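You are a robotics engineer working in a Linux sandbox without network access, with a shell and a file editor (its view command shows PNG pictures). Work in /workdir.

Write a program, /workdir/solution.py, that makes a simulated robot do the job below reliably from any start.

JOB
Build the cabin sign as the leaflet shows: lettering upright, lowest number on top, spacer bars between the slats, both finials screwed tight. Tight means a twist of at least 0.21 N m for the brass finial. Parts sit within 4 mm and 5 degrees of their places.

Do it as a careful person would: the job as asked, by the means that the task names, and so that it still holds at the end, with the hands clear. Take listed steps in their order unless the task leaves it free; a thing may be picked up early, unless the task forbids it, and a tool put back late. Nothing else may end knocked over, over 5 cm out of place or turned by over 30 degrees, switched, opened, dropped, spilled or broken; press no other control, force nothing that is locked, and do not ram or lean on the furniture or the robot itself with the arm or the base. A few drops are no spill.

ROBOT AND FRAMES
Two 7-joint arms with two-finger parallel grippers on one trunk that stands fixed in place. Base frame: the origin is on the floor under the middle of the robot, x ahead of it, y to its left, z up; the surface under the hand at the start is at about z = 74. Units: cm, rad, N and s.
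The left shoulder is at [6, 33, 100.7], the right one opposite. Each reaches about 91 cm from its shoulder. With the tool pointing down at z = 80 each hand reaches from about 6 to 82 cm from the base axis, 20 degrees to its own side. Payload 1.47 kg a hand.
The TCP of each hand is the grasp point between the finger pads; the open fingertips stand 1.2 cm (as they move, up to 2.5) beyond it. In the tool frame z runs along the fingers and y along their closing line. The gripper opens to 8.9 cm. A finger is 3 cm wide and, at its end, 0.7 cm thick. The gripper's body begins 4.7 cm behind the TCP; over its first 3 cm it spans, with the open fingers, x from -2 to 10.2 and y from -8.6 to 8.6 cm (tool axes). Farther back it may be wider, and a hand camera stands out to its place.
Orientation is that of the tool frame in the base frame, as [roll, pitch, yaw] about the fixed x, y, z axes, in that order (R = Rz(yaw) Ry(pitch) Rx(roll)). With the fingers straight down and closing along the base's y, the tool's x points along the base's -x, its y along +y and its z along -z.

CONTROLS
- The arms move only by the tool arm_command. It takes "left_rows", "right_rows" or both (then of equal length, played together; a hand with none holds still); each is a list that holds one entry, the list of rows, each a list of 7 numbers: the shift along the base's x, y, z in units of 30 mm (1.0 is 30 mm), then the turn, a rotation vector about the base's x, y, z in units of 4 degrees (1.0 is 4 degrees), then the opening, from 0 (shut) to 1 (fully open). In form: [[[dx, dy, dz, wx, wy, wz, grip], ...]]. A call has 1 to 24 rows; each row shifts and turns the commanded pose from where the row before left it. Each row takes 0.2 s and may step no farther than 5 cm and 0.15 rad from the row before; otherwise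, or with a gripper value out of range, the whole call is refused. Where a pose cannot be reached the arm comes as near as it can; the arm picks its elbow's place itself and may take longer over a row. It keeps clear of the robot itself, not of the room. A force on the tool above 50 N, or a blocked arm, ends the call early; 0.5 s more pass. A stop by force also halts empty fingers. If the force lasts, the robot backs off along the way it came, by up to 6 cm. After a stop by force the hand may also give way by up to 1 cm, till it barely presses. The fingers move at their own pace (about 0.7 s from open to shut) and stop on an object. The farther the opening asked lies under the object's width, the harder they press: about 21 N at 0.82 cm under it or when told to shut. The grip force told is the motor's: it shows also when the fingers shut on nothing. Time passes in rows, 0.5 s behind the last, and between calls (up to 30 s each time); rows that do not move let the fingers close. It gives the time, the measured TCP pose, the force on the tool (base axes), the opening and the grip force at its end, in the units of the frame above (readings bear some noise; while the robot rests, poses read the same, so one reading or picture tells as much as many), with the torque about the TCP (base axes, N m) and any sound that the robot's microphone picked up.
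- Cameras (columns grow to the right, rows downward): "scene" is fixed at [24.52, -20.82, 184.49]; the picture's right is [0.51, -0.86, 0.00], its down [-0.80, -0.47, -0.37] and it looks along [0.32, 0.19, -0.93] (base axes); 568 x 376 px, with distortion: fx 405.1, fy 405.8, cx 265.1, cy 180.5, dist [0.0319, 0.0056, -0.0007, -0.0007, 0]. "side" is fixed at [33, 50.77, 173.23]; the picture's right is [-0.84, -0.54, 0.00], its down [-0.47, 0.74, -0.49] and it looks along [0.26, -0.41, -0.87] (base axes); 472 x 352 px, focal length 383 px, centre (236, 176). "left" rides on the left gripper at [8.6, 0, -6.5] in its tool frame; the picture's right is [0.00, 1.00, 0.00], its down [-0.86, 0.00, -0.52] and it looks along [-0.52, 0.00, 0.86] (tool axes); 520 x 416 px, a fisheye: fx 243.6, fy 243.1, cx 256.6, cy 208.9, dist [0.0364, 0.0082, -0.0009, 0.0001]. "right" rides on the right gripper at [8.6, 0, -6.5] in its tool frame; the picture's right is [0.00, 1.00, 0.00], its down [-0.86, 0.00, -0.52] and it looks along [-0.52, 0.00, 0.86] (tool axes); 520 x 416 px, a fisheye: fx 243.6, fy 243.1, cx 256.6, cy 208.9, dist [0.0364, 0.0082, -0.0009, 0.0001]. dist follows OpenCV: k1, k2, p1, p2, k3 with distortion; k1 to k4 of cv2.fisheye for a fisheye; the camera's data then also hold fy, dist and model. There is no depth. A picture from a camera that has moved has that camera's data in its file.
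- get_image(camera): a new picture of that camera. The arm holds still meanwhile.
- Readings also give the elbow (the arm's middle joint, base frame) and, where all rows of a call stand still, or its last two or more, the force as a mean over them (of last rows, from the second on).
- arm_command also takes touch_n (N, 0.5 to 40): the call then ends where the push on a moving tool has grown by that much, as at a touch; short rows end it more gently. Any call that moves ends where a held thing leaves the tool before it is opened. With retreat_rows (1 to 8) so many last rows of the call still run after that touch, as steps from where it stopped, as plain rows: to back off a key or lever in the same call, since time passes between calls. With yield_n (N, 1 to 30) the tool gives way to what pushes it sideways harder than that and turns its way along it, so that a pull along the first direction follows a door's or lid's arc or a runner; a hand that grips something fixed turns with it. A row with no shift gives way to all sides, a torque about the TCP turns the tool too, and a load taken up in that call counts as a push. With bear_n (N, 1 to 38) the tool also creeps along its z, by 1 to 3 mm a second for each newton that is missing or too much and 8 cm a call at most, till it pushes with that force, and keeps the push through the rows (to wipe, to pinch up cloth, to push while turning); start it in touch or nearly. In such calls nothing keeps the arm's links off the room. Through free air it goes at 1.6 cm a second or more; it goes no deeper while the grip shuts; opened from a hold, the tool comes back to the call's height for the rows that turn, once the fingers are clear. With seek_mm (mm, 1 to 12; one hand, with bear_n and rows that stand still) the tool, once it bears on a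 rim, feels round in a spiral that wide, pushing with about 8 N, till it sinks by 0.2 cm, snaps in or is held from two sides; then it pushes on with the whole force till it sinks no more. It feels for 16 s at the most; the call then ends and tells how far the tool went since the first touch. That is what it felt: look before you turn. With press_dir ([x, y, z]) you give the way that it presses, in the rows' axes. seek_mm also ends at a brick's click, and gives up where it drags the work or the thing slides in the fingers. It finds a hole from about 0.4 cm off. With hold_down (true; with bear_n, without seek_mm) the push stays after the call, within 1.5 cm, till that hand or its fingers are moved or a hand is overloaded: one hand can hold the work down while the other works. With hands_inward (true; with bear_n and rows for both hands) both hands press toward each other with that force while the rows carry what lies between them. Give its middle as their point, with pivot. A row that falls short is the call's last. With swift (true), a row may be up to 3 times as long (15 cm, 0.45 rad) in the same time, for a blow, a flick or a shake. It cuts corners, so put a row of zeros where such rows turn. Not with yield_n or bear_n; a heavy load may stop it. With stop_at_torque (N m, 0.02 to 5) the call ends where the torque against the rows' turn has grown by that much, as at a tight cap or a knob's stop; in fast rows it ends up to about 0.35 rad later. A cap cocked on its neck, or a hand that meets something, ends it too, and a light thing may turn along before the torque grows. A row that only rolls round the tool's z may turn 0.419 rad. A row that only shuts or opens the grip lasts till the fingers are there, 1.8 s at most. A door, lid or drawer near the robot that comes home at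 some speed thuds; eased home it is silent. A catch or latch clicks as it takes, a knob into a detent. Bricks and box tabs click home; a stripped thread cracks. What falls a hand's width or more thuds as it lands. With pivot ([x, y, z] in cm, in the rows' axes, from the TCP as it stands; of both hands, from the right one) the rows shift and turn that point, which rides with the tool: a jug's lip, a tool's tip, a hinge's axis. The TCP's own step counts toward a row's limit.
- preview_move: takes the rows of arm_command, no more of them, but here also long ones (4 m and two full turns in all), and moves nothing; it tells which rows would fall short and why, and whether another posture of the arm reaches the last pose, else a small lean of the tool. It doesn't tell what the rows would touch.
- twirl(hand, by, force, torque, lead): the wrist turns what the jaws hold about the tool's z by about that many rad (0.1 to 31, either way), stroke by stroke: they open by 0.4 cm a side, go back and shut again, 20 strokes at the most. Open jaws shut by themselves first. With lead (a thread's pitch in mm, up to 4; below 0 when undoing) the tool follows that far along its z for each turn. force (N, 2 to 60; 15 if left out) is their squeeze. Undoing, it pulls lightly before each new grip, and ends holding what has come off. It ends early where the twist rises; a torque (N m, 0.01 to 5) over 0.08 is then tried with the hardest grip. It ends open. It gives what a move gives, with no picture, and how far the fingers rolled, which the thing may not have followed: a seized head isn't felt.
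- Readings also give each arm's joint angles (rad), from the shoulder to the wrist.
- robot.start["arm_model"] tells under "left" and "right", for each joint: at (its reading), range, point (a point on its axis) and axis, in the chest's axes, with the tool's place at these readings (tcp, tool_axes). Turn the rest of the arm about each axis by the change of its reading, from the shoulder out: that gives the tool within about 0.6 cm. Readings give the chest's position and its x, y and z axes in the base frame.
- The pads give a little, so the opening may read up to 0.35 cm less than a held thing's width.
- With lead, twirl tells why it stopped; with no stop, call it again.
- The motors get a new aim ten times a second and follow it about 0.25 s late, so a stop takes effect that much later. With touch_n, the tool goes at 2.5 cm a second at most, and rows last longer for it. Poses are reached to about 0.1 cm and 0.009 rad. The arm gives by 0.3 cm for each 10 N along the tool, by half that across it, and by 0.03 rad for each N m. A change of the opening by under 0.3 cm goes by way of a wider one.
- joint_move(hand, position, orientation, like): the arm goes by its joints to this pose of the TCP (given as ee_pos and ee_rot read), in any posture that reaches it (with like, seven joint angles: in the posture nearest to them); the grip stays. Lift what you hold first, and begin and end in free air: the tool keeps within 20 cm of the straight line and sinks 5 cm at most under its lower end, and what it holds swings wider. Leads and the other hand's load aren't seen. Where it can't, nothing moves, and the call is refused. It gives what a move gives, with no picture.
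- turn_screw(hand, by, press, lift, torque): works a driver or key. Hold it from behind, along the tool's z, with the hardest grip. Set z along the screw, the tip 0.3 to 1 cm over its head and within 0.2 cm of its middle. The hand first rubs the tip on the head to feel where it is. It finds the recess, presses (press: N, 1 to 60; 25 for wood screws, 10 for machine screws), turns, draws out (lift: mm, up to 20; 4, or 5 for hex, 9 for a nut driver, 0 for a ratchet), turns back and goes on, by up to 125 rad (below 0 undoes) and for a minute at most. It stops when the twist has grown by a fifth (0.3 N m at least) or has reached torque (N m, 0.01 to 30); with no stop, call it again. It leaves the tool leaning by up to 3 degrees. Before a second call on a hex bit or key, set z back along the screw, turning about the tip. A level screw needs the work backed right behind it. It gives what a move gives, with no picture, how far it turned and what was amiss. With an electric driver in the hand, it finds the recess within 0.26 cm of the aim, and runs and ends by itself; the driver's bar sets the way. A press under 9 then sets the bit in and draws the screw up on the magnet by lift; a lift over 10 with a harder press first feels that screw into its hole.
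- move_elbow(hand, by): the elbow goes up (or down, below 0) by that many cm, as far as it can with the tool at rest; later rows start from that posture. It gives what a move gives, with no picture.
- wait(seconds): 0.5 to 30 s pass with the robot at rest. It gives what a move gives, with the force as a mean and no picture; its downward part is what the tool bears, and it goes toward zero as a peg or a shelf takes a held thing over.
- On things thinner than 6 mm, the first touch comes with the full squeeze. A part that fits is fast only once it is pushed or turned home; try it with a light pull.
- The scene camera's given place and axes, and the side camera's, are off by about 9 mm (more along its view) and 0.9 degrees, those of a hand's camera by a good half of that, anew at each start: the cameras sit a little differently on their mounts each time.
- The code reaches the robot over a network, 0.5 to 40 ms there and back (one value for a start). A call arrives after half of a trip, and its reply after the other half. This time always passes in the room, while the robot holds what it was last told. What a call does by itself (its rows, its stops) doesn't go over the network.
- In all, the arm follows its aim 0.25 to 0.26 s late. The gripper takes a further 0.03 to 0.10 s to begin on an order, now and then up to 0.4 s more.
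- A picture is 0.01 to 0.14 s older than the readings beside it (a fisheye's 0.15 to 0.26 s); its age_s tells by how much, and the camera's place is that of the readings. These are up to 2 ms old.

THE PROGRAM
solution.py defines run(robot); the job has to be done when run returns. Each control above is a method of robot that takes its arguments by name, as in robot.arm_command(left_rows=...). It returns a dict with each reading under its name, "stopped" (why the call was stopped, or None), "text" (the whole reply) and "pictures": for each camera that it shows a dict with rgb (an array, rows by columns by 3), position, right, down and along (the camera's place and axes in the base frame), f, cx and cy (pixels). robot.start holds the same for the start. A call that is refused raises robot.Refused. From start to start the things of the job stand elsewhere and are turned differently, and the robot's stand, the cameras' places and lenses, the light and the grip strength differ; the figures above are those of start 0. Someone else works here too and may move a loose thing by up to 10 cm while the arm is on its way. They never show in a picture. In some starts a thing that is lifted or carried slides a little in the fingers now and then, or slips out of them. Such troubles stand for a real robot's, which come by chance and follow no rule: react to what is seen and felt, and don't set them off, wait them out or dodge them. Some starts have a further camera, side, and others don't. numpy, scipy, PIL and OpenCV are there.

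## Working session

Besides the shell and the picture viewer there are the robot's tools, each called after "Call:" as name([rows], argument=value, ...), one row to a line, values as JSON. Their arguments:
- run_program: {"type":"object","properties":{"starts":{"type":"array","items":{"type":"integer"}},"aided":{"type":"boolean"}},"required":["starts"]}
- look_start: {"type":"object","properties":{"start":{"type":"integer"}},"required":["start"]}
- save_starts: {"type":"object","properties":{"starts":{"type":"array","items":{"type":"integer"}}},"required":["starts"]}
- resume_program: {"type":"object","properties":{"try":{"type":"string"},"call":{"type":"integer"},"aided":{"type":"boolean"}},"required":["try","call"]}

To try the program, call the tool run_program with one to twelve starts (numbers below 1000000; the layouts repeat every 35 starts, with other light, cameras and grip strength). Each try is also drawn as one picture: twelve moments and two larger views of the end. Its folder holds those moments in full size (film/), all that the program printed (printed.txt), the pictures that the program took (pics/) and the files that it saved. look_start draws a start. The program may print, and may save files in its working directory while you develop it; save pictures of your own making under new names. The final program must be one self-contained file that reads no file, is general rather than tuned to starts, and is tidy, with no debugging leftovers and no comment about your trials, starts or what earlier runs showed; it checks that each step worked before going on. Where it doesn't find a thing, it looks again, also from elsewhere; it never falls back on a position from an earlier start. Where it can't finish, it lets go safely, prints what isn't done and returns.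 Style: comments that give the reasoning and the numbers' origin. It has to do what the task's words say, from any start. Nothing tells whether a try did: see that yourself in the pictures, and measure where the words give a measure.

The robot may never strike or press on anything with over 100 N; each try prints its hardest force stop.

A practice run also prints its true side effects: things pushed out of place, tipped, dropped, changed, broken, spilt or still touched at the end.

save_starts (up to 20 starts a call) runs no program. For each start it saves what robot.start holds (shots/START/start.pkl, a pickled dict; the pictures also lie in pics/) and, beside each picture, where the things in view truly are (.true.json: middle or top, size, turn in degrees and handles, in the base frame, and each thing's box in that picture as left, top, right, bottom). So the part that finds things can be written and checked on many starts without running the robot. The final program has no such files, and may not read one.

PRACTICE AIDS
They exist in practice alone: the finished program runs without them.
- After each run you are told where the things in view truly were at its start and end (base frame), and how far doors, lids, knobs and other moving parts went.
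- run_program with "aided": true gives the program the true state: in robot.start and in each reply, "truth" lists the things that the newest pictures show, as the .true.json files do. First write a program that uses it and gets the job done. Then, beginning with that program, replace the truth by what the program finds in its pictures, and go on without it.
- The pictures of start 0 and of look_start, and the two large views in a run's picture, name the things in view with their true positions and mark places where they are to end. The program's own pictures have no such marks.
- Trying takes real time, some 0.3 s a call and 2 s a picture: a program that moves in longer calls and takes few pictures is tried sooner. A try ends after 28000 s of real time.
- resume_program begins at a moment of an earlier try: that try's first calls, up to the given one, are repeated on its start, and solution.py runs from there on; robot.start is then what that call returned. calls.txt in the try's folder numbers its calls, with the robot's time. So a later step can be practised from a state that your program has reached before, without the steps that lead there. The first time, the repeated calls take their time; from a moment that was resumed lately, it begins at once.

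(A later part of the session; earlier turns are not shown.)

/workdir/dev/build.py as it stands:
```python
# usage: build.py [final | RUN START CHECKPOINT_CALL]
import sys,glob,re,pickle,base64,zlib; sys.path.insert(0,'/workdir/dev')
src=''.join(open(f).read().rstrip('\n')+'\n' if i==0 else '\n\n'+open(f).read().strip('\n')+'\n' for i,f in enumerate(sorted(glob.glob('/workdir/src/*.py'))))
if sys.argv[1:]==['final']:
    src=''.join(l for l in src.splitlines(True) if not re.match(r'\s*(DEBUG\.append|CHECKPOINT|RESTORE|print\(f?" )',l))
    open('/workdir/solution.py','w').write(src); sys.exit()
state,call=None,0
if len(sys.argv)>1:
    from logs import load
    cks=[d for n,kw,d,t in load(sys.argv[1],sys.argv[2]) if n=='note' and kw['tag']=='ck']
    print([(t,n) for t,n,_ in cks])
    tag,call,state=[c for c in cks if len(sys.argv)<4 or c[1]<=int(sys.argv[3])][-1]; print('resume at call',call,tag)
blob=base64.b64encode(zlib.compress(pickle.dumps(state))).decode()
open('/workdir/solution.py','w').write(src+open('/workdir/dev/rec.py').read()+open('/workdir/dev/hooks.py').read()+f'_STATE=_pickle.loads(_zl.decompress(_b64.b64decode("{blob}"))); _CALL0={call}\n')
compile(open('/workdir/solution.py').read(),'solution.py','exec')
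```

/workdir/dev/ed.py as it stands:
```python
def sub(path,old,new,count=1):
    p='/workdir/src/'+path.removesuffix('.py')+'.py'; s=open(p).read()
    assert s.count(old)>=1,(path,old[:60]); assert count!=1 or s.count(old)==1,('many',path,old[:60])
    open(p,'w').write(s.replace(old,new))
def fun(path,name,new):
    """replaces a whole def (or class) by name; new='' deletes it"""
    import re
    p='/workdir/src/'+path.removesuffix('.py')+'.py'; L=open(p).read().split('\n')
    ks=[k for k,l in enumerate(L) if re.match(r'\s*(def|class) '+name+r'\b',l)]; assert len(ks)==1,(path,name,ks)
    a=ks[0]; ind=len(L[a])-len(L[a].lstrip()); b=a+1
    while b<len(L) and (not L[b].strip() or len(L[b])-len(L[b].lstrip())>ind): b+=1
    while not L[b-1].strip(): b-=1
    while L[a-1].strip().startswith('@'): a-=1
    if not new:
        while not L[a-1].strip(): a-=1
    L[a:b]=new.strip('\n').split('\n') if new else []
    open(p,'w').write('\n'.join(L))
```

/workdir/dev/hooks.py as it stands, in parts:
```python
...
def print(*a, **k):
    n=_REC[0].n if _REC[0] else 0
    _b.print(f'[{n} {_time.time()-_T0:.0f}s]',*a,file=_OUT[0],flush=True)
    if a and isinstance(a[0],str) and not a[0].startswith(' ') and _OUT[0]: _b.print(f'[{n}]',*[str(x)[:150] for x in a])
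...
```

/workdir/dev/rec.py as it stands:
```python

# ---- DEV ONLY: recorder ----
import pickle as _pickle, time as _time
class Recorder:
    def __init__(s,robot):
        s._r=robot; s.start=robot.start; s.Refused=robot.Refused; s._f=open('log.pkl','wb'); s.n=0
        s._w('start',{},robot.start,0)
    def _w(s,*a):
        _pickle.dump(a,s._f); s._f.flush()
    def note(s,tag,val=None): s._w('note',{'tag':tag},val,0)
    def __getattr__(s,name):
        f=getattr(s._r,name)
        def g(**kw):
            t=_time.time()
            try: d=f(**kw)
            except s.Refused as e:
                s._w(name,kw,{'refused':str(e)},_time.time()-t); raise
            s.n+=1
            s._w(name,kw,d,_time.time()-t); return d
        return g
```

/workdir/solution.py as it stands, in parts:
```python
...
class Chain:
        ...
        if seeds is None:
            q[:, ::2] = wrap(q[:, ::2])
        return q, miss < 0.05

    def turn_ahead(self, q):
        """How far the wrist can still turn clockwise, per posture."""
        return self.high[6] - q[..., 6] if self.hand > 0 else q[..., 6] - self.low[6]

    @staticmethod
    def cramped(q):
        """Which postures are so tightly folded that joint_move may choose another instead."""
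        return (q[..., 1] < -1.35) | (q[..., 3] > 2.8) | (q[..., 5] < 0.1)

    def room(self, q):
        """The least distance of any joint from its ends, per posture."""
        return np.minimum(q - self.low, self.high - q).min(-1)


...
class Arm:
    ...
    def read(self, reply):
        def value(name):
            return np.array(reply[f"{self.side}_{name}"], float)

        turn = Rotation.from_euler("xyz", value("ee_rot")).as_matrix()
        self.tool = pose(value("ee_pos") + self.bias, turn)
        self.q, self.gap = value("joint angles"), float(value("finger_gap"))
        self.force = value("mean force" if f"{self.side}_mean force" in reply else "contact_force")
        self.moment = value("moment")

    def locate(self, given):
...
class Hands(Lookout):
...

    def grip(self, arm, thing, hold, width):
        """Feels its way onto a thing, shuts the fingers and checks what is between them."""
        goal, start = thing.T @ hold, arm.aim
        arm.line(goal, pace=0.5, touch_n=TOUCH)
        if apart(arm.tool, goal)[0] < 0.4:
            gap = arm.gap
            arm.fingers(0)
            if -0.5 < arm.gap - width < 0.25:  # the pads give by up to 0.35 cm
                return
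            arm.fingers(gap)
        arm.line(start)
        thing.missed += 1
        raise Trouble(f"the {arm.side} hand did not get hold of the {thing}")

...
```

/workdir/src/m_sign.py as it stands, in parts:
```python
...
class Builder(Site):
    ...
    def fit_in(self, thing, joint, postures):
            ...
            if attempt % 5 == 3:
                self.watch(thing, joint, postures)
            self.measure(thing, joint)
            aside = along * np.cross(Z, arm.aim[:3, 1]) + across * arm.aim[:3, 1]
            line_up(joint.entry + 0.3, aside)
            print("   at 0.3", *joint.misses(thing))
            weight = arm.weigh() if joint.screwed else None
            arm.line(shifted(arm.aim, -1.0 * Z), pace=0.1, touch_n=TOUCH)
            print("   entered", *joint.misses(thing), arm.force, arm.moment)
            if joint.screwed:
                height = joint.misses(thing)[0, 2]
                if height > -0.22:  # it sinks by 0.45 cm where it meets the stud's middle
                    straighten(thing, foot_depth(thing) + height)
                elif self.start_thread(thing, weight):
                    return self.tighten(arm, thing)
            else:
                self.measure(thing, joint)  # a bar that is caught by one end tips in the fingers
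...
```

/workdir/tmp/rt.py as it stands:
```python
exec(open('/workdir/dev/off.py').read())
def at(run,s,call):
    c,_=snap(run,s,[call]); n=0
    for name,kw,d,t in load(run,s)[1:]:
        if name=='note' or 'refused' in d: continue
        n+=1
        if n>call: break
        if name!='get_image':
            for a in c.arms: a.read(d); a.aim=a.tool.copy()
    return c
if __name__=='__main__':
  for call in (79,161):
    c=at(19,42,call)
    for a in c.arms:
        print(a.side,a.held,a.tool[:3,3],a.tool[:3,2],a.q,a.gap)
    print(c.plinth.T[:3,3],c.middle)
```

```bash
cd /workdir && cat > tmp/e2.py <<'EOF'
import sys,re,glob; sys.path.insert(0,'/workdir/dev')
from ed import *
fun('a_geom','yaw_of',''); fun('a_geom','between','')
sub('d_arm','''        self.moment = value("moment")\n''','')
sub('k_hands','''    def grip(self, arm, thing, hold, width):''','''    @staticmethod
    def grip(arm, thing, hold, width):''')
for p in glob.glob('/workdir/src/*.py'):
    s=open(p).read()
    s=s.replace(', arm.moment','')
    s=re.sub(r'\btrial\(','assess(',s)
    open(p,'w').write(s)
EOF
python tmp/e2.py && python dev/build.py final && python tmp/lint.py | head -6 | cut -c1-100; awk 'length>100' solution.py; grep -n "trial" dev/*.py tmp/rt.py | head; grep -n "#" solution.py | cut -d'#' -f2- | grep -v "^ ---" | head -220 | tail -130
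```

```text
undefined call refusal
undefined mount reason
undefined build trouble
undefined run trouble
['        self.grooves = np.zeros(4)  # what earlier pictures said for each face of a post', '    ""
dev/det.py:20:            if n and trial(n.kind,n.T,best_views(n.T,views),rest)[0]>trial(t.kind,t.T,best_views(t.T,views),rest)[0]: t.local=n.T; t.level=n.level
 wall shelf with its brackets and basket
 upper shelf
 wall
 rack; the elbow needs all the room here
 The plate that both arms stand on, and the pole between them, in the base frame.
 Until the bench has been seen, keep above anything on it, and go no farther towards the
 rack than the elbow's housing is already, or is with the elbow straight up.
 The leaflet, 42 cm wide and 30 cm long, leans back by 29 degrees from a line 19 to
 22 cm behind the spacer board's middle.
 No joint moves any point of hand or load faster than these radii.
 A load is kept over the table if that can be done.
 The hand cameras and their pictures.
 as documented
 A pixel's warmth (R - B), hue (R - 2G + B) and brightness, on a logarithmic scale and less
 those of the grey table, hardly depend on the light or the camera. Each material is a mixture
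 of normal distributions fitted to its pixels: share, means, deviations, correlations.
 remap takes no very long rows
 pixels from one ray to the next, for maps that need no detail
 pixel centres are whole
 the error of its mount, in its own frame
 the error of its arm's footing, along and about the base's axes
 Beyond 60 degrees from its axis the lens shows black.
 what is left of the camera's errors at this place
 How far each ray gets before it meets the robot. The first nine boxes of a hand are
 all that its own camera sees of it.
 12 grey levels drown the grain in the dark
 Paper, floor and deep shadows would mislead; daylight shifts the warmth, not the hue.
 the remainder: none of these
 it only has to be told from wood
 Fitting known shapes to the edges in several pictures at once.
 it is part of a post, which must not seem to hide it
 pixels to the cm; less means that the edge is seen end on
 From close by, edges are blurred and every error looms larger, so all lengths in the
 picture count in units of this many pixels.
 The rim: where the thing's own colour should end.
 Inner edges are too easily taken for wood grain until the pose is nearly right.
 Slopes under 2 grey levels a pixel are grain.
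 A lower edge is often lost in shade, and must not take the upper one's place then.
 its mortise allows 0.1 cm and 3 degrees
 grooves and studs leave a bar no room to roll
 mounts are off by about 0.5 cm and 0.01 rad, footings by a fifth of it
 0.06 cm and 0.001 rad remain after that
 a handful of points prove nothing
 Finding a thing from nothing: by its colour in several pictures, then by its edges.
 A board is covered by what lies on it, so it is sought as all of these together.
 these always lie flat on the table
 The furniture's boxes have a margin, and a part on the table may have rolled into it.
 with its cream lettering
 between standing and lying flat
 Things neither sink nor hover, and seldom lean.
 A fit may have caught on a wrong edge; it is shaken a few times unless it is plainly right.
 end for end, with its wood in the same place
 Grooves measure 0.14 or more, plain faces under 0.03.
 The sides of a bar fit just as well when it has been moved along its length.
 Taking the cameras to where they can see.
 the easiest to tell first
 Views of the bench from 40 cm above it: the camera's x and y, its lean, and the picture's up.
 A camera sees 46 cm ahead and 60 cm to either side from there; three headings for each camera
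 tell its mount's error from the things' places. The first views are placed from the robot's
 base, the others from the point between the boards.
 the least distance from which the longest part fits well into a picture
 Tipped by 15 degrees, so that the spots show above the camera's own fingers.
 Round behind its shoulder, a hand is hemmed in by the robot's own stand.
 far enough up and back to spare what lies there
 Until the cameras are known, edges are some pixels off, so any merit will do.
 A hand may start under a shelf of the rack, so it comes inward before it rises.
 what was found early may have been misled by things found since
 Slanting views tell a camera's error along its axis from its arm's error in height.
 it goes where the plinth goes
 it has been knocked out, and nothing holds the bars
 Ways to hold each part.
 the fingertips stop this short of what a part lies on
 The hand as balls (middle, radius), to tell quickly which two holds go together.
 The fingers' lowest corner covers both sides of a post's groove, and stays
 above the clips that the slats stand in.
 it can also be taken end on, over its stud
 What goes into the grooves has to pass the studs beside them first.
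 Picking up, handing over and setting down.
 a hand comes straight in from this far, and has its last look from there
 as against the costs of holds, which stay under 2 while they are sound
 the thing that was last reached for
 A large change in a joint means that the stroke passes close by a singular posture.
 upright, and with nearly a whole turn of the wrist ahead
 A tipped hand stays higher for its lower finger, at the cost of the other's bite.
 or a bad hold is tried for ever
 the pads give by up to 0.35 cm
 Someone may have moved it while the arm was on its way.
 Well over the table, low, and away from the sign, in case the thing slips.
 Arms whose wrists have changed sides can hardly get past each other afterwards.
 it is held differently than was thought, so another meeting is needed
 what cannot be seen is set down by feel alone
 The table's front left corner is rounded off, and the rack stands to its right.
 if it has to be moved again, that spot was no good
 A finial that cannot be stood up at once is laid with its ball towards the robot.
 The fingers' edge stays 0.4 cm inside the bar's.
 the other hand, or another hold, may have a way there
 Drawing the plinth within reach.
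 The plinth is wider than the fingers open, so it is pinched between a mortise and the outside.
 It follows like a trailer whose axle is this far behind the mortise.
 N; the plinth slides at 5 to 8
 handlings that it takes to get a loose part out of the plinth's way
 Off the middle by so much, the corner gets deepest before its two edges meet the rim.
 A finial needs an upright hand; it lies on the left, and else goes by way of the table.
 A bar is held near its middle, or less well off centre, or goes from hand to hand.
 the fingers grow by that much as they shut
 Building the sign.
 The leaflet's order. The highest number goes in first, so that the lowest ends on top.
 The joints take a part from 0.1 to 0.15 cm off, and the pictures may be off by a little more.
 So after two misses the aim is varied in steps of that size, along and across the pads.
 mm: the studs are M6
 N m: the 0.21 asked for, and the noise of the reading
 N m: what the finials are tightened to; the pads slip on the ball at 0.3 to 0.4
 Slats are lettered on both faces, and the other bars have no right way up.
 start from its mortise, so that errors don't add up
 a stud is too small to be tracked on its own
 lower, a foot hides the stud
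 it sinks by 0.45 cm where it meets the stud's middle
 a bar that is caught by one end tips in the fingers
 it rubs on the way, or has slid in the fingers
 plumb is reckoned from the plinth, which may have crept
 The finial is taken anew by its middle, so that the wrist turns about the stud.
 a call gives two and a half turns, and the thread takes about six
 A weak grip slips before the twist asked for, and the reply then tells at how much.
 only an empty plinth can be towed
 It lies too awkwardly or is hemmed in: move it, or failing that a neighbour.
 what has fallen comes to rest
 It may have dropped into its place, or have been there all along.
 useless pictures can make a fit singular
 with no way to a free spot, it is lowered onto what is below
 one arm may have to make way for the other
```

```bash
cd /workdir && python - <<'EOF'
p='/workdir/src/a_geom.py'; s=open(p).read()
doc='''"""Builds the cabin sign: two posts into the plinth, the slats from the highest number to the
lowest with a spacer bar between each two, the rail on top, and both finials screwed tight.

The joints leave about a millimetre of play, far less than the cameras' given places are off.
So the hand cameras first find the whole kit by its colours and edges, and are calibrated on it.
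Each part is then picked up, passed from hand to hand if its hold doesn't suit its joint,
measured against its mates in the same pictures, felt in, and looked at once more when it has
been let go. Whatever goes otherwise raises Trouble: the hands get clear, the part is sought
anew, and the work goes on from what is seen.
"""
'''
open(p,'w').write(doc+s)
EOF
python dev/build.py final && python -c "
import solution; print(solution.ORDER)" && rm -rf __pycache__ && md5sum solution.py
```

```text
['post', 'post', 'blue', 'spacer', 'red', 'spacer', 'black', 'spacer', 'green', 'rail', 'finial', 'finial']
30fd663277390602a6a8b5151649fbd2  solution.py
```

Call:
run_program(starts=[1050,1053,1055,1056,1057,1058,1059,1060,1063,1066,1070,1071])

```text
start 1050: the program ran to its end; ended at 1518 s after 725 calls; force stops 0; side effects: none; picture: runs/031_start1050/film.png
truly, at the start (base frame, cm): sign plinth middle [66.9, 3.7, 75.8], turned -80.0 degrees; grooved post middle [78.9, -17.3, 85.3], turned 101.0 degrees; grooved post middle [74.5, -41.5, 75.7], turned -62.0 degrees; blue name slat middle [57.0, -29.4, 76.6], turned -180.0 degrees; spacer bar middle [58.5, 40.6, 76.2], turned -179.0 degrees; red name slat middle [57.0, -20.2, 76.6], turned -180.0 degrees; spacer bar middle [58.6, 37.0, 76.2], turned -179.0 degrees; black name slat middle [57.0, -34.0, 76.6], turned -180.0 degrees; spacer bar middle [58.6, 33.4, 76.2], turned -179.0 degrees; green name slat middle [57.0, -24.8, 76.6], turned -180.0 degrees; top rail middle [53.1, 14.3, 75.1], turned 85.0 degrees; brass finial middle [75.0, 39.9, 76.9], turned 91.0 degrees; brass finial middle [75.1, 33.7, 76.9], turned 91.0 degrees; spacer board middle [62.1, 33.5, 74.8], turned -89.0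 degrees; slat board middle [60.5, -27.1, 75.5], turned -90.0 degrees; cabin sign leaflet middle [91.5, 29.9, 87.3], turned -88.0 degrees
truly, at the end (base frame, cm): sign plinth middle [62.5, 4.1, 75.8], turned -100.0 degrees; grooved post middle [60.3, -8.8, 86.7], turned 77.0 degrees; grooved post middle [64.8, 16.9, 86.7], turned -103.0 degrees; blue name slat middle [62.5, 4.2, 79.4], turned -100.0 degrees; spacer bar middle [62.5, 4.2, 91.4], turned -100.0 degrees; red name slat middle [62.6, 4.2, 84.2], turned -100.0 degrees; spacer bar middle [62.6, 4.1, 86.6], turned 80.0 degrees; black name slat middle [62.6, 4.1, 89.0], turned -100.0 degrees; spacer bar middle [62.5, 4.1, 81.8], turned 80.0 degrees; green name slat middle [62.5, 4.1, 93.8], turned 80.0 degrees; top rail middle [62.6, 4.0, 96.4], turned -100.0 degrees; brass finial middle [60.3, -8.8, 99.1], turned -148.0 degrees; brass finial middle [64.8, 16.9, 99.1], turned 71.0 degrees; green plaque middle [32.1, -70.0, 95.7], turned -180.0 degrees; lacquer spray can middle [-2.0, -67.0, 103.8], turned -180.0 degrees
truly, parts that move: lacquer spray button slides from 0 (shut) to 3 (open) mm: -0 at the start, -0 to -0 on the way, -0 at the end
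drawing the plinth 9 cm nearer
the post did not go in; trying again
the finial is tightened to 0.33 N m
no hand can take the finial to its place
the finial has been moved to a free spot
the right hand did not get hold of the finial
no hand can take the finial to its place
the finial has been moved to a free spot
the finial is tightened to 0.33 N m
the sign is built

start 1053: the program ran to its end; ended at 1399 s after 682 calls; force stops 0; side effects: none; picture: runs/031_start1053/film.png
truly, at the start (base frame, cm): sign plinth middle [32.4, -6.9, 75.8], turned -98.0 degrees; grooved post middle [60.4, -32.1, 75.7], turned 3.0 degrees; grooved post middle [56.3, -9.6, 75.7], turned 86.0 degrees; blue name slat middle [36.2, -39.4, 76.6], turned -179.0 degrees; spacer bar middle [36.9, 31.2, 76.2], turned -179.0 degrees; red name slat middle [36.0, -30.2, 76.6], turned -179.0 degrees; spacer bar middle [36.9, 27.6, 76.2], turned -179.0 degrees; black name slat middle [36.3, -44.0, 76.6], turned -179.0 degrees; spacer bar middle [37.0, 24.0, 76.2], turned -179.0 degrees; green name slat middle [36.1, -34.8, 76.6], turned -179.0 degrees; top rail middle [40.6, 18.2, 76.2], turned -179.0 degrees; brass finial middle [55.2, 30.7, 76.9], turned 119.0 degrees; brass finial middle [53.5, 24.2, 76.9], turned 91.0 degrees; slat board middle [39.6, -37.0, 75.5], turned -89.0 degrees; spacer board middle [40.5, 24.0, 74.8], turned -89.0 degrees; cabin sign leaflet middle [68.7, 24.8, 87.3], turned -91.0 degrees
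truly, at the end (base frame, cm): sign plinth middle [32.4, -6.9, 75.8], turned -98.0 degrees; grooved post middle [30.6, -19.7, 86.7], turned 79.0 degrees; grooved post middle [34.2, 6.0, 86.7], turned -101.0 degrees; blue name slat middle [32.4, -6.8, 79.4], turned -98.0 degrees; spacer bar middle [32.4, -6.9, 91.4], turned 82.0 degrees; red name slat middle [32.4, -6.8, 84.2], turned -98.0 degrees; spacer bar middle [32.4, -6.8, 86.6], turned -98.0 degrees; black name slat middle [32.4, -6.8, 89.0], turned -98.0 degrees; spacer bar middle [32.4, -7.0, 81.8], turned -98.0 degrees; green name slat middle [32.4, -6.8, 93.8], turned -98.0 degrees; top rail middle [32.4, -6.8, 96.4], turned -98.0 degrees; brass finial middle [30.6, -19.7, 99.1], turned 77.0 degrees; brass finial middle [34.2, 6.0, 99.1], turned 71.0 degrees; green plaque middle [12.1, -80.0, 95.7], turned -180.0 degrees; slat board middle [39.6, -37.0, 75.5], turned -89.0 degrees
the post is not where it was
the right hand did not get hold of the post
the left hand did not get hold of the post
the right hand did not get hold of the post
the spacer did not go in; trying again
the rail did not go in; trying again
the finial is tightened to 0.33 N m
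the finial is tightened to 0.33 N m
the sign is built

start 1055: the program ran to its end; ended at 1267 s after 595 calls; force stops 0; side effects: none; picture: runs/031_start1055/film.png
truly, at the start (base frame, cm): sign plinth middle [63.9, -1.7, 75.8], turned 3.0 degrees; grooved post middle [79.5, -23.4, 75.7], turned 175.0 degrees; grooved post middle [66.5, -38.1, 75.7], turned -74.0 degrees; blue name slat middle [56.4, -24.8, 76.6], turned 176.0 degrees; spacer bar middle [57.3, 45.5, 76.2], turned -180.0 degrees; red name slat middle [57.1, -15.6, 76.6], turned 176.0 degrees; spacer bar middle [57.3, 41.9, 76.2], turned -180.0 degrees; black name slat middle [56.0, -29.3, 76.6], turned 176.0 degrees; spacer bar middle [57.3, 38.3, 76.2], turned -180.0 degrees; green name slat middle [56.7, -20.2, 76.6], turned 176.0 degrees; top rail middle [60.8, 32.5, 76.2], turned -180.0 degrees; brass finial middle [73.8, 44.5, 76.9], turned 90.0 degrees; brass finial middle [73.8, 38.3, 76.9], turned 90.0 degrees; slat board middle [60.0, -22.7, 75.5], turned -94.0 degrees; spacer board middle [60.8, 38.3, 74.8], turned -90.0 degrees
truly, at the end (base frame, cm): sign plinth middle [52.7, 8.7, 75.8], turned -71.0 degrees; grooved post middle [48.5, 21.0, 86.7], turned -74.0 degrees; grooved post middle [57.0, -3.5, 86.7], turned 106.0 degrees; blue name slat middle [52.7, 8.8, 79.4], turned -71.0 degrees; spacer bar middle [52.8, 8.7, 91.4], turned 110.0 degrees; red name slat middle [52.7, 8.8, 84.2], turned -71.0 degrees; spacer bar middle [52.8, 8.7, 86.6], turned 109.0 degrees; black name slat middle [52.8, 8.7, 89.0], turned -70.0 degrees; spacer bar middle [52.8, 8.7, 81.8], turned 109.0 degrees; green name slat middle [52.8, 8.8, 93.8], turned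 110.0 degrees; top rail middle [52.8, 8.8, 96.4], turned 109.0 degrees; brass finial middle [57.0, -3.5, 99.1], turned -91.0 degrees; brass finial middle [48.5, 21.0, 99.1], turned -80.0 degrees; green plaque middle [32.1, -65.0, 95.7], turned -180.0 degrees; lacquer spray can middle [-2.0, -62.0, 103.8], turned -180.0 degrees
truly, parts that move: lacquer spray button slides from 0 (shut) to 3 (open) mm: -0 at the start, -0 to -0 on the way, -0 at the end
drawing the plinth 20 cm nearer
drawing the plinth 15 cm nearer
the finial did not go in; trying again
the finial did not go in; trying again
the finial is tightened to 0.33 N m
the finial did not go in; trying again
the finial did not go in; trying again
the finial is tightened to 0.33 N m
the sign is built

start 1056: the program ran to its end; ended at 2065 s after 1144 calls; force stops 0; side effects: none; picture: runs/031_start1056/film.png
truly, at the start (base frame, cm): sign plinth middle [63.4, 8.1, 75.8], turned 73.0 degrees; grooved post middle [42.5, -4.9, 85.3], turned -86.0 degrees; grooved post middle [79.3, -25.0, 75.7], turned -165.0 degrees; blue name slat middle [52.3, -25.0, 76.6], turned -180.0 degrees; spacer bar middle [52.3, 45.5, 76.2], turned -180.0 degrees; red name slat middle [52.3, -15.8, 76.6], turned -180.0 degrees; spacer bar middle [52.3, 41.9, 76.2], turned -180.0 degrees; black name slat middle [52.3, -29.6, 76.6], turned -180.0 degrees; spacer bar middle [52.3, 38.3, 76.2], turned -180.0 degrees; green name slat middle [52.3, -20.4, 76.6], turned -180.0 degrees; top rail middle [42.3, 16.6, 75.5], turned -102.0 degrees; brass finial middle [68.1, 45.4, 76.9], turned 73.0 degrees; brass finial middle [68.8, 38.3, 76.9], turned 90.0 degrees; spacer board middle [55.8, 38.3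, 74.8], turned -90.0 degrees; slat board middle [55.8, -22.7, 75.5], turned -90.0 degrees
truly, at the end (base frame, cm): sign plinth middle [60.8, 5.4, 75.8], turned 65.0 degrees; grooved post middle [66.2, 17.2, 86.7], turned -117.0 degrees; grooved post middle [55.4, -6.4, 86.7], turned 62.0 degrees; blue name slat middle [60.8, 5.4, 79.4], turned -114.0 degrees; spacer bar middle [60.8, 5.4, 91.4], turned 66.0 degrees; red name slat middle [60.8, 5.5, 84.2], turned -114.0 degrees; spacer bar middle [60.8, 5.4, 86.6], turned 66.0 degrees; black name slat middle [60.8, 5.4, 89.0], turned -114.0 degrees; spacer bar middle [60.8, 5.4, 81.8], turned -114.0 degrees; green name slat middle [60.8, 5.5, 93.8], turned -114.0 degrees; top rail middle [60.8, 5.3, 96.4], turned -115.0 degrees; brass finial middle [66.2, 17.2, 99.1], turned -129.0 degrees; brass finial middle [55.4, -6.4, 99.1], turned -73.0 degrees; green plaque middle [27.1, -65.0, 95.7], turned -180.0 degrees; lacquer spray can middle [-7.0, -62.0, 103.8], turned -180.0 degrees
truly, parts that move: lacquer spray button slides from 0 (shut) to 3 (open) mm: -0 at the start, -0 to -0 on the way, -0 at the end
drawing the plinth 5 cm nearer
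the finial is not in the hand as it was
the finial is not in the hand as it was
the finial is not in the hand as it was
the finial is not in the hand as it was
the finial is not in the hand as it was
the finial is not in the hand as it was
the hands cannot pass the finial to each other
the finial has slipped out of the fingers
no hand can take the finial to its place
the finial is tightened to 0.33 N m
no hand can take the finial to its place
the finial has been moved to a free spot
no hand can take the finial to its place
the finial has been moved to a free spot
the finial did not go in; trying again
the finial did not go in; trying again
the finial did not go in; trying again
the finial did not go in; trying again
the finial did not go in; trying again
the finial did not go in; trying again
the finial did not go in; trying again
the finial did not go in; trying again
the finial did not go in; trying again
the finial did not go in; trying again
the finial did not go in; trying again
the finial did not go in; trying again
the finial did not go in; trying again
the finial did not go in; trying again
the finial does not go into its place
the finial did not go in; trying again
the finial did not go in; trying again
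the finial did not go in; trying again
the finial did not go in; trying again
the finial did not go in; trying again
the finial did not go in; trying again
the finial did not go in; trying again
the finial did not go in; trying again
the finial did not go in; trying again
the finial did not go in; trying again
the finial did not go in; trying again
the finial did not go in; trying again
the finial did not go in; trying again
the finial did not go in; trying again
the finial does not go into its place
the finial did not go in; trying again
the finial did not go in; trying again
the finial did not go in; trying again
the finial did not go in; trying again
the finial did not go in; trying again
the finial did not go in; trying again
the finial did not go in; trying again
the finial did not go in; trying again
the finial did not go in; trying again
the finial did not go in; trying again
the finial did not go in; trying again
the finial did not go in; trying again
the finial did not go in; trying again
the finial did not go in; trying again
the finial does not go into its place
the finial did not go in; trying again
the finial did not go in; trying again
the finial is tightened to 0.33 N m
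the sign is built

start 1057: the program ran to its end; ended at 1407 s after 761 calls; force stops 0; side effects: cabin finial on the floor; picture: runs/031_start1057/film.png
truly, at the start (base frame, cm): sign plinth middle [60.2, 1.1, 75.8], turned -83.0 degrees; grooved post middle [82.6, -9.6, 75.7], turned -1.0 degrees; grooved post middle [70.8, -41.8, 76.1], turned -67.0 degrees; blue name slat middle [57.3, -30.0, 76.6], turned -180.0 degrees; spacer bar middle [57.9, 40.2, 76.2], turned -178.0 degrees; red name slat middle [57.3, -20.8, 76.6], turned -180.0 degrees; spacer bar middle [58.0, 36.6, 76.2], turned -178.0 degrees; black name slat middle [57.3, -34.6, 76.6], turned -180.0 degrees; spacer bar middle [58.1, 33.0, 76.2], turned -178.0 degrees; green name slat middle [57.3, -25.4, 76.6], turned -180.0 degrees; top rail middle [76.4, 2.1, 74.6], turned 86.0 degrees; brass finial middle [74.4, 39.7, 76.9], turned 92.0 degrees; brass finial middle [75.1, 34.8, 76.9], turned -50.0 degrees; slat board middle [60.8, -27.7, 75.5], turned -90.0 degrees; spacer board middle [61.6, 33.1, 74.8], turned -88.0 degrees
truly, at the end (base frame, cm): sign plinth middle [60.2, 1.1, 75.8], turned -83.0 degrees; grooved post middle [58.6, 14.0, 86.7], turned -85.0 degrees; grooved post middle [61.8, -11.8, 86.7], turned 97.0 degrees; blue name slat middle [60.3, 1.0, 79.4], turned -83.0 degrees; spacer bar middle [60.2, 1.1, 91.4], turned 98.0 degrees; red name slat middle [60.2, 1.0, 84.2], turned -83.0 degrees; spacer bar middle [60.2, 1.1, 86.6], turned 97.0 degrees; black name slat middle [60.2, 1.1, 89.0], turned 97.0 degrees; spacer bar middle [60.2, 1.2, 81.8], turned 97.0 degrees; green name slat middle [60.2, 1.0, 93.8], turned 98.0 degrees;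 top rail middle [60.3, 1.0, 96.4], turned 97.0 degrees; brass finial middle [-18.2, 56.0, 1.3], turned 41.0 degrees; brass finial middle [58.6, 14.0, 99.1], turned 139.0 degrees; green plaque middle [32.1, -70.0, 95.7], turned -180.0 degrees
truly, parts that move: lacquer spray button slides from 0 (shut) to 3 (open) mm: -0 at the start, -0 to -0 on the way, -0 at the end
the spacer did not go in; trying again
the spacer did not go in; trying again
the spacer did not go in; trying again
the rail did not go in; trying again
the finial is tightened to 0.33 N m
no hand can take the finial to its place
the finial has slipped out of the fingers
stopped in row 1 (left hand): the held thing left the tool; the commanded pose is now the measured one
the finial is nowhere to be seen
the finial is nowhere to be seen
the finial is nowhere to be seen
the finial is nowhere to be seen
giving up, since the same step has been tried again and again; not fitted: finial

start 1058: the program ran to its end; ended at 1513 s after 715 calls; force stops 0; side effects: none; picture: runs/031_start1058/film.png
truly, at the start (base frame, cm): sign plinth middle [60.9, -10.5, 75.8], turned -1.0 degrees; grooved post middle [85.5, -25.8, 75.7], turned 12.0 degrees; grooved post middle [56.6, -23.4, 75.7], turned -99.0 degrees; blue name slat middle [57.3, -40.0, 76.6], turned -180.0 degrees; spacer bar middle [56.8, 31.7, 76.2], turned -179.0 degrees; red name slat middle [57.3, -30.8, 76.6], turned -180.0 degrees; spacer bar middle [56.9, 28.1, 76.2], turned -179.0 degrees; black name slat middle [57.3, -44.6, 76.6], turned -180.0 degrees; spacer bar middle [56.9, 24.5, 76.2], turned -179.0 degrees; green name slat middle [57.3, -35.4, 76.6], turned -180.0 degrees; top rail middle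 [60.5, 18.8, 76.2], turned -179.0 degrees; brass finial middle [73.3, 31.0, 76.9], turned 91.0 degrees; brass finial middle [73.4, 24.8, 76.9], turned 91.0 degrees; spacer board middle [60.4, 24.6, 74.8], turned -89.0 degrees; slat board middle [60.8, -37.7, 75.5], turned -90.0 degrees
truly, at the end (base frame, cm): sign plinth middle [56.4, -5.0, 75.8], turned -47.0 degrees; grooved post middle [65.2, -14.4, 86.7], turned 130.0 degrees; grooved post middle [47.5, 4.5, 86.7], turned -50.0 degrees; blue name slat middle [56.3, -4.9, 79.4], turned 133.0 degrees; spacer bar middle [56.3, -5.0, 91.4], turned 133.0 degrees; red name slat middle [56.3, -4.9, 84.2], turned 133.0 degrees; spacer bar middle [56.3, -5.0, 86.6], turned 134.0 degrees; black name slat middle [56.3, -4.9, 89.0], turned -47.0 degrees; spacer bar middle [56.4, -5.1, 81.8], turned 133.0 degrees; green name slat middle [56.3, -4.9, 93.8], turned -47.0 degrees; top rail middle [56.4, -4.9, 96.4], turned 133.0 degrees; brass finial middle [65.2, -14.4, 99.1], turned -30.0 degrees; brass finial middle [47.5, 4.5, 99.1], turned -143.0 degrees; green plaque middle [32.1, -80.0, 95.7], turned -180.0 degrees; lacquer spray can middle [-2.0, -77.0, 103.8], turned -180.0 degrees
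truly, parts that move: lacquer spray button slides from 0 (shut) to 3 (open) mm: -0 at the start, -0 to -0 on the way, -0 at the end
drawing the plinth 15 cm nearer
drawing the plinth 6 cm nearer
the right hand did not get hold of the post
the post is not where it was
the right hand did not get hold of the post
the right hand did not get hold of the post
the right hand did not get hold of the post
the post did not go in; trying again
the finial is tightened to 0.33 N m
no hand can take the finial to its place
the finial has been moved to a free spot
the finial is tightened to 0.33 N m
the sign is built

start 1059: the program ran to its end; ended at 1465 s after 659 calls; force stops 0; side effects: none; picture: runs/031_start1059/film.png
truly, at the start (base frame, cm): sign plinth middle [58.3, -0.7, 75.8], turned -91.0 degrees; grooved post middle [83.0, -0.6, 75.7], turned 134.0 degrees; grooved post middle [82.9, -10.5, 75.7], turned -149.0 degrees; blue name slat middle [52.3, -35.0, 76.6], turned -180.0 degrees; spacer bar middle [52.9, 36.0, 76.2], turned 178.0 degrees; red name slat middle [52.3, -25.8, 76.6], turned -180.0 degrees; spacer bar middle [52.8, 32.4, 76.2], turned 178.0 degrees; black name slat middle [54.7, -44.9, 75.8], turned 178.0 degrees; spacer bar middle [52.6, 28.8, 76.2], turned 178.0 degrees; green name slat middle [52.3, -30.4, 76.6], turned -180.0 degrees; top rail middle [55.9, 22.9, 76.2], turned 178.0 degrees; brass finial middle [71.2, 35.8, 76.9], turned -165.0 degrees; brass finial middle [69.1, 28.2, 76.9], turned 88.0 degrees; slat board middle [55.8, -32.7, 75.5], turned -90.0 degrees; spacer board middle [56.1, 28.7, 74.8], turned -92.0 degrees
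truly, at the end (base frame, cm): sign plinth middle [58.3, -0.7, 75.8], turned -91.0 degrees; grooved post middle [58.6, 12.2, 86.7], turned -95.0 degrees; grooved post middle [58.0, -13.7, 86.7], turned 86.0 degrees; blue name slat middle [58.3, -0.6, 79.4], turned -91.0 degrees; spacer bar middle [58.3, -0.8, 91.4], turned 89.0 degrees; red name slat middle [58.3, -0.7, 84.2], turned -91.0 degrees; spacer bar middle [58.3, -0.8, 86.6], turned 89.0 degrees; black name slat middle [58.3, -0.8, 89.0], turned -91.0 degrees; spacer bar middle [58.3, -0.8, 81.8], turned 89.0 degrees; green name slat middle [58.3, -0.7, 93.8], turned -91.0 degrees; top rail middle [58.4, -0.7, 96.4], turned 89.0 degrees; brass finial middle [58.0, -13.7, 99.1], turned -154.0 degrees; brass finial middle [58.6, 12.2, 99.1], turned 106.0 degrees; green plaque middle [27.1, -75.0, 95.7], turned -180.0 degrees
truly, parts that move: lacquer spray button slides from 0 (shut) to 3 (open) mm: -0 at the start, -0 to -0 on the way, -0 at the end
the finial is not where it was
the finial is tightened to 0.33 N m
no hand can take the finial to its place
the finial has been moved to a free spot
the finial has slipped out of the fingers
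no hand can take the finial to its place
the finial has been moved to a free spot
no hand can take the finial to its place
the finial has been moved to a free spot
the finial is tightened to 0.33 N m
the sign is built

start 1060: the program ran to its end; ended at 1254 s after 592 calls; force stops 0; side effects: none; picture: runs/031_start1060/film.png
truly, at the start (base frame, cm): sign plinth middle [54.9, 2.7, 75.8], turned -68.0 degrees; grooved post middle [86.8, -34.2, 75.7], turned 85.0 degrees; grooved post middle [78.4, -22.4, 75.7], turned 37.0 degrees; blue name slat middle [52.3, -30.0, 76.6], turned -180.0 degrees; spacer bar middle [51.5, 40.5, 76.2], turned -180.0 degrees; red name slat middle [52.3, -20.8, 76.6], turned -180.0 degrees; spacer bar middle [51.5, 36.9, 76.2], turned -180.0 degrees; black name slat middle [52.3, -34.6, 76.6], turned -180.0 degrees; spacer bar middle [51.5, 33.3, 76.2], turned -180.0 degrees; green name slat middle [52.3, -25.4, 76.6], turned -180.0 degrees; top rail middle [55.1, 27.6, 76.2], turned -180.0 degrees; brass finial middle [68.0, 39.7, 76.9], turned 90.0 degrees; brass finial middle [68.0, 33.5, 76.9], turned 90.0 degrees; spacer board middle [55.0, 33.4, 74.8], turned -90.0 degrees; slat board middle [55.8, -27.7, 75.5], turned -90.0 degrees
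truly, at the end (base frame, cm): sign plinth middle [54.9, 2.7, 75.8], turned -68.0 degrees; grooved post middle [59.8, -9.4, 86.7], turned 108.0 degrees; grooved post middle [50.1, 14.7, 86.7], turned -72.0 degrees; blue name slat middle [55.0, 2.6, 79.4], turned 112.0 degrees; spacer bar middle [54.9, 2.6, 91.4], turned 112.0 degrees; red name slat middle [54.9, 2.7, 84.2], turned 112.0 degrees; spacer bar middle [54.9, 2.6, 86.6], turned 112.0 degrees; black name slat middle [54.9, 2.6, 89.0], turned -68.0 degrees; spacer bar middle [55.0, 2.6, 81.8], turned 112.0 degrees; green name slat middle [54.9, 2.7, 93.8], turned 112.0 degrees; top rail middle [55.0, 2.7, 96.4], turned 112.0 degrees; brass finial middle [59.8, -9.4, 99.1], turned 73.0 degrees; brass finial middle [50.1, 14.7, 99.1], turned 100.0 degrees; green plaque middle [27.0, -70.0, 95.7], turned 180.0 degrees
the slat 18 did not go in; trying again
the spacer did not go in; trying again
the spacer did not go in; trying again
the finial is tightened to 0.33 N m
no hand can take the finial to its place
the finial has been moved to a free spot
the finial is tightened to 0.33 N m
the sign is built

start 1063: the program ran to its end; ended at 1331 s after 638 calls; force stops 0; side effects: none; picture: runs/031_start1063/film.png
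truly, at the start (base frame, cm): sign plinth middle [69.4, 7.4, 75.8], turned 5.0 degrees; grooved post middle [61.4, -10.1, 76.1], turned 99.0 degrees; grooved post middle [75.8, -22.3, 76.1], turned -170.0 degrees; blue name slat middle [52.3, -25.0, 76.6], turned -180.0 degrees; spacer bar middle [52.4, 46.5, 76.2], turned -179.0 degrees; red name slat middle [52.3, -15.8, 76.6], turned -180.0 degrees; spacer bar middle [52.5, 42.9, 76.2], turned -179.0 degrees; black name slat middle [57.0, -35.2, 74.6], turned 3.0 degrees; spacer bar middle [52.5, 39.3, 76.2], turned -179.0 degrees; green name slat middle [52.3, -20.4, 76.6], turned -180.0 degrees; top rail middle [56.0, 33.5, 76.2], turned -179.0 degrees; brass finial middle [68.9, 45.7, 76.9], turned 91.0 degrees; brass finial middle [68.2, 39.3, 76.9], turned 16.0 degrees; slat board middle [55.8, -22.7, 75.5], turned -90.0 degrees; spacer board middle [56.0, 39.3, 74.8], turned -89.0 degrees
truly, at the end (base frame, cm): sign plinth middle [54.0, 6.6, 75.8], turned 29.0 degrees; grooved post middle [65.3, 12.9, 86.7], turned -154.0 degrees; grooved post middle [42.6, 0.3, 86.7], turned 27.0 degrees; blue name slat middle [54.0, 6.6, 79.4], turned -151.0 degrees; spacer bar middle [54.0, 6.6, 91.4], turned -151.0 degrees; red name slat middle [54.0, 6.7, 84.2], turned -151.0 degrees; spacer bar middle [53.9, 6.6, 86.6], turned -151.0 degrees; black name slat middle [54.0, 6.6, 89.0], turned -151.0 degrees; spacer bar middle [54.0, 6.6, 81.8], turned -151.0 degrees; green name slat middle [53.9, 6.6, 93.8], turned -151.0 degrees; top rail middle [53.9, 6.6, 96.4], turned -151.0 degrees; brass finial middle [65.3, 12.9, 99.1], turned 168.0 degrees; brass finial middle [42.6, 0.3, 99.1], turned 56.0 degrees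; green plaque middle [27.1, -65.0, 95.7], turned -180.0 degrees
drawing the plinth 10 cm nearer
drawing the plinth 4 cm nearer
drawing the plinth 7 cm nearer
the slat 18 did not go in; trying again
the slat 16 has slipped out of the fingers
the finial did not go in; trying again
the finial is tightened to 0.33 N m
the finial is tightened to 0.33 N m
the sign is built

start 1066: the program ran to its end; ended at 1280 s after 620 calls; force stops 0; side effects: none; picture: runs/031_start1066/film.png
truly, at the start (base frame, cm): sign plinth middle [64.6, 5.6, 75.8], turned 179.0 degrees; grooved post middle [52.7, -40.5, 75.7], turned -126.0 degrees; grooved post middle [53.1, -43.2, 79.1], turned -126.0 degrees; blue name slat middle [52.3, -25.0, 76.6], turned -180.0 degrees; spacer bar middle [52.3, 45.5, 76.2], turned -180.0 degrees; red name slat middle [52.3, -15.8, 76.6], turned -180.0 degrees; spacer bar middle [52.3, 41.9, 76.2], turned -180.0 degrees; black name slat middle [52.3, -29.6, 76.6], turned -180.0 degrees; spacer bar middle [52.3, 38.3, 76.2], turned -180.0 degrees; green name slat middle [52.3, -20.4, 76.6], turned -180.0 degrees; top rail middle [51.9, 22.8, 75.1], turned -22.0 degrees; brass finial middle [68.8, 44.5, 76.9], turned 90.0 degrees; brass finial middle [67.5, 38.7, 76.9], turned 101.0 degrees; slat board middle [55.8, -22.7, 75.5], turned -90.0 degrees; spacer board middle [55.8, 38.3, 74.8], turned -90.0 degrees
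truly, at the end (base frame, cm): sign plinth middle [53.5, 6.2, 75.8], turned -150.0 degrees; grooved post middle [42.2, -0.3, 86.7], turned 27.0 degrees; grooved post middle [64.7, 12.7, 86.7], turned -153.0 degrees; blue name slat middle [53.6, 6.3, 79.4], turned -150.0 degrees; spacer bar middle [53.5, 6.2, 91.4], turned -150.0 degrees; red name slat middle [53.5, 6.2, 84.2], turned -150.0 degrees; spacer bar middle [53.5, 6.2, 86.6], turned -150.0 degrees; black name slat middle [53.6, 6.2, 89.0], turned -150.0 degrees; spacer bar middle [53.4, 6.1, 81.8], turned -150.0 degrees; green name slat middle [53.5, 6.2, 93.8], turned -150.0 degrees; top rail middle [53.5, 6.3, 96.4], turned 30.0 degrees; brass finial middle [64.7, 12.7, 99.1], turned 105.0 degrees; brass finial middle [42.3, -0.3, 99.1], turned 82.0 degrees; green plaque middle [27.1, -65.0, 95.7], turned -180.0 degrees
drawing the plinth 8 cm nearer
drawing the plinth 5 cm nearer
the rail has been moved to a free spot
drawing the plinth 6 cm nearer
the post did not go in; trying again
the post did not go in; trying again
the finial is tightened to 0.33 N m
the finial did not go in; trying again
the finial is tightened to 0.33 N m
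the sign is built

start 1070: the program ran to its end; ended at 1394 s after 660 calls; force stops 0; side effects: none; picture: runs/031_start1070/film.png
truly, at the start (base frame, cm): sign plinth middle [40.7, -6.3, 75.8], turned -103.0 degrees; grooved post middle [40.9, -50.4, 76.1], turned 80.0 degrees; grooved post middle [63.2, -11.7, 75.7], turned 167.0 degrees; blue name slat middle [37.3, -40.0, 76.6], turned -180.0 degrees; spacer bar middle [31.5, 32.8, 76.0], turned -169.0 degrees; red name slat middle [37.3, -30.8, 76.6], turned -180.0 degrees; spacer bar middle [36.6, 27.4, 76.2], turned 179.0 degrees; black name slat middle [37.3, -44.6, 76.6], turned -180.0 degrees; spacer bar middle [36.5, 23.8, 76.2], turned 179.0 degrees; green name slat middle [37.3, -35.4, 76.6], turned -180.0 degrees; top rail middle [55.9, -2.2, 74.6], turned 88.0 degrees; brass finial middle [54.2, 31.6, 76.9], turned -14.0 degrees; brass finial middle [53.0, 23.5, 76.9], turned 89.0 degrees; spacer board middle [40.0, 23.7, 74.8], turned -91.0 degrees; slat board middle [40.8, -37.7, 75.5], turned -90.0 degrees; cabin sign leaflet middle [71.2, 24.6, 87.3], turned -90.0 degrees
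truly, at the end (base frame, cm): sign plinth middle [40.7, -6.3, 75.8], turned -103.0 degrees; grooved post middle [43.7, 6.3, 86.7], turned -106.0 degrees; grooved post middle [37.8, -19.0, 86.7], turned 74.0 degrees; blue name slat middle [40.7, -6.4, 79.4], turned -103.0 degrees; spacer bar middle [40.7, -6.5, 86.6], turned -103.0 degrees; red name slat middle [40.7, -6.3, 84.2], turned -103.0 degrees; spacer bar middle [40.7, -6.4, 91.4], turned -103.0 degrees; black name slat middle [40.7, -6.3, 89.0], turned -103.0 degrees; spacer bar middle [40.7, -6.4, 81.8], turned -103.0 degrees; green name slat middle [40.7, -6.4, 93.8], turned -103.0 degrees; top rail middle [40.6, -6.3, 96.4], turned 77.0 degrees; brass finial middle [43.7, 6.3, 99.1], turned 118.0 degrees; brass finial middle [37.8, -19.0, 99.1], turned 158.0 degrees; green plaque middle [12.1, -80.0, 95.7], turned -180.0 degrees; slat board middle [40.8, -37.7, 75.5], turned -90.0 degrees
the slat 18 has slipped out of the fingers
stopped in row 1 (right hand): the held thing left the tool; the commanded pose is now the measured one
the slat 18 has shifted in the fingers
the finial is tightened to 0.33 N m
the finial is tightened to 0.33 N m
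the sign is built

start 1071: the program ran to its end; ended at 1451 s after 723 calls; force stops 0; side effects: none; picture: runs/031_start1071/film.png
truly, at the start (base frame, cm): sign plinth middle [69.9, 7.6, 75.8], turned -86.0 degrees; grooved post middle [66.9, -37.5, 75.7], turned 110.0 degrees; grooved post middle [83.6, -9.8, 76.2], turned 109.0 degrees; blue name slat middle [57.3, -25.0, 76.6], turned -180.0 degrees; spacer bar middle [57.7, 46.4, 76.2], turned 178.0 degrees; red name slat middle [57.3, -15.8, 76.6], turned -180.0 degrees; spacer bar middle [57.6, 42.8, 76.2], turned 178.0 degrees; black name slat middle [57.3, -29.6, 76.6], turned -180.0 degrees; spacer bar middle [57.4, 39.2, 76.2], turned 178.0 degrees; green name slat middle [57.3, -20.4, 76.6], turned -180.0 degrees; top rail middle [60.7, 33.2, 76.2], turned 178.0 degrees; brass finial middle [74.2, 44.7, 76.9], turned 88.0 degrees; brass finial middle [73.9, 38.6, 76.9], turned 88.0 degrees; slat board middle [60.8, -22.7, 75.5], turned -90.0 degrees; spacer board middle [60.9, 39.0, 74.8], turned -92.0 degrees
truly, at the end (base frame, cm): sign plinth middle [58.0, 6.3, 75.8], turned -122.0 degrees; grooved post middle [51.2, -4.6, 86.7], turned 55.0 degrees; grooved post middle [64.9, 17.4, 86.7], turned -125.0 degrees; blue name slat middle [58.0, 6.3, 79.4], turned -122.0 degrees; spacer bar middle [58.1, 6.4, 91.4], turned 58.0 degrees; red name slat middle [58.1, 6.4, 84.2], turned 58.0 degrees; spacer bar middle [58.1, 6.4, 86.6], turned 58.0 degrees; black name slat middle [58.1, 6.4, 89.0], turned -122.0 degrees; spacer bar middle [58.0, 6.4, 81.8], turned 58.0 degrees; green name slat middle [58.1, 6.4, 93.8], turned -122.0 degrees; top rail middle [58.0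, 6.4, 96.4], turned 59.0 degrees; brass finial middle [51.2, -4.5, 99.1], turned 166.0 degrees; brass finial middle [64.9, 17.4, 99.1], turned 88.0 degrees; green plaque middle [32.1, -65.0, 95.7], turned -180.0 degrees
truly, parts that move: lacquer spray button slides from 0 (shut) to 3 (open) mm: -0 at the start, -0 to -0 on the way, -0 at the end
drawing the plinth 18 cm nearer
drawing the plinth 6 cm nearer
the post did not go in; trying again
the spacer did not go in; trying again
the finial is tightened to 0.33 N m
the finial did not go in; trying again
the finial did not go in; trying again
the finial did not go in; trying again
the finial did not go in; trying again
the finial did not go in; trying again
the finial did not go in; trying again
the finial did not go in; trying again
the finial did not go in; trying again
the finial did not go in; trying again
the finial did not go in; trying again
the finial did not go in; trying again
the finial did not go in; trying again
the finial did not go in; trying again
the finial did not go in; trying again
the finial does not go into its place
the finial did not go in; trying again
the finial did not go in; trying again
the finial is tightened to 0.33 N m
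the sign is built
```

```bash
cd /workdir && cp solution.py tmp/solution_031.py && cp -r src src_031 && ls runs/031_start1057 runs/031_start1057/pics | head -20; ls runs/031_start1057/pics | wc -l; grep -n "" runs/031_start1057/calls.txt | sed -n 545,575p | cut -c1-200; python dev/build.py; cat dev/o.sh
```

```text
runs/031_start1057:
calls.txt
film
film.png
pics
printed.txt
solution.py

runs/031_start1057/pics:
000_left.json
000_left.png
000_right.json
000_right.png
000_scene.json
000_scene.png
000_side.json
000_side.png
006_left.json
006_left.png
009_left.json
408
545:545 998.9 s get_image
546:546 1029.1 s joint_move
547:547 1030.2 s arm_command
548:548 1031.3 s wait
549:549 1031.3 s get_image
550:550 1032.5 s arm_command
551:551 1033.7 s arm_command
552:552 1037.0 s arm_command
553:553 1038.1 s arm_command
554:554 1041.4 s arm_command
555:555 1046.0 s joint_move
556:556 1047.9 s joint_move
557:557 1052.1 s joint_move
558:558 1053.6 s wait
559:559 1054.3 s arm_command
560:560 1055.8 s wait
561:561 1057.8 s arm_command
562:562 1059.3 s wait
563:563 1061.2 s joint_move
564:564 1062.5 s arm_command
565:565 1063.5 s wait
566:566 1063.5 s get_image
567:567 1067.3 s joint_move
568:568 1068.8 s joint_move
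569:569 1069.8 s wait
570:570 1069.9 s get_image
571:571 1072.8 s joint_move
572:572 1074.2 s joint_move
573:573 1075.2 s wait
574:574 1075.2 s get_image
575:575 1079.5 s joint_move
#!/bin/bash
# o.sh RUN START [from-call] [d]
f=/workdir/runs/$(printf %03d $1)_start$2/out.txt
awk -v a=${3:-0} -v b=${4:-99999} '/^\[/{n=substr($1,2)+0} n>=a&&n<=b' $f | if [ -n "$5" ]; then cat; else grep -v ' dbg '; fi | grep -v '^  ' | sed 's/ [0-9]*s\]/]/; s/  */ /g' | cut -c1-170
```

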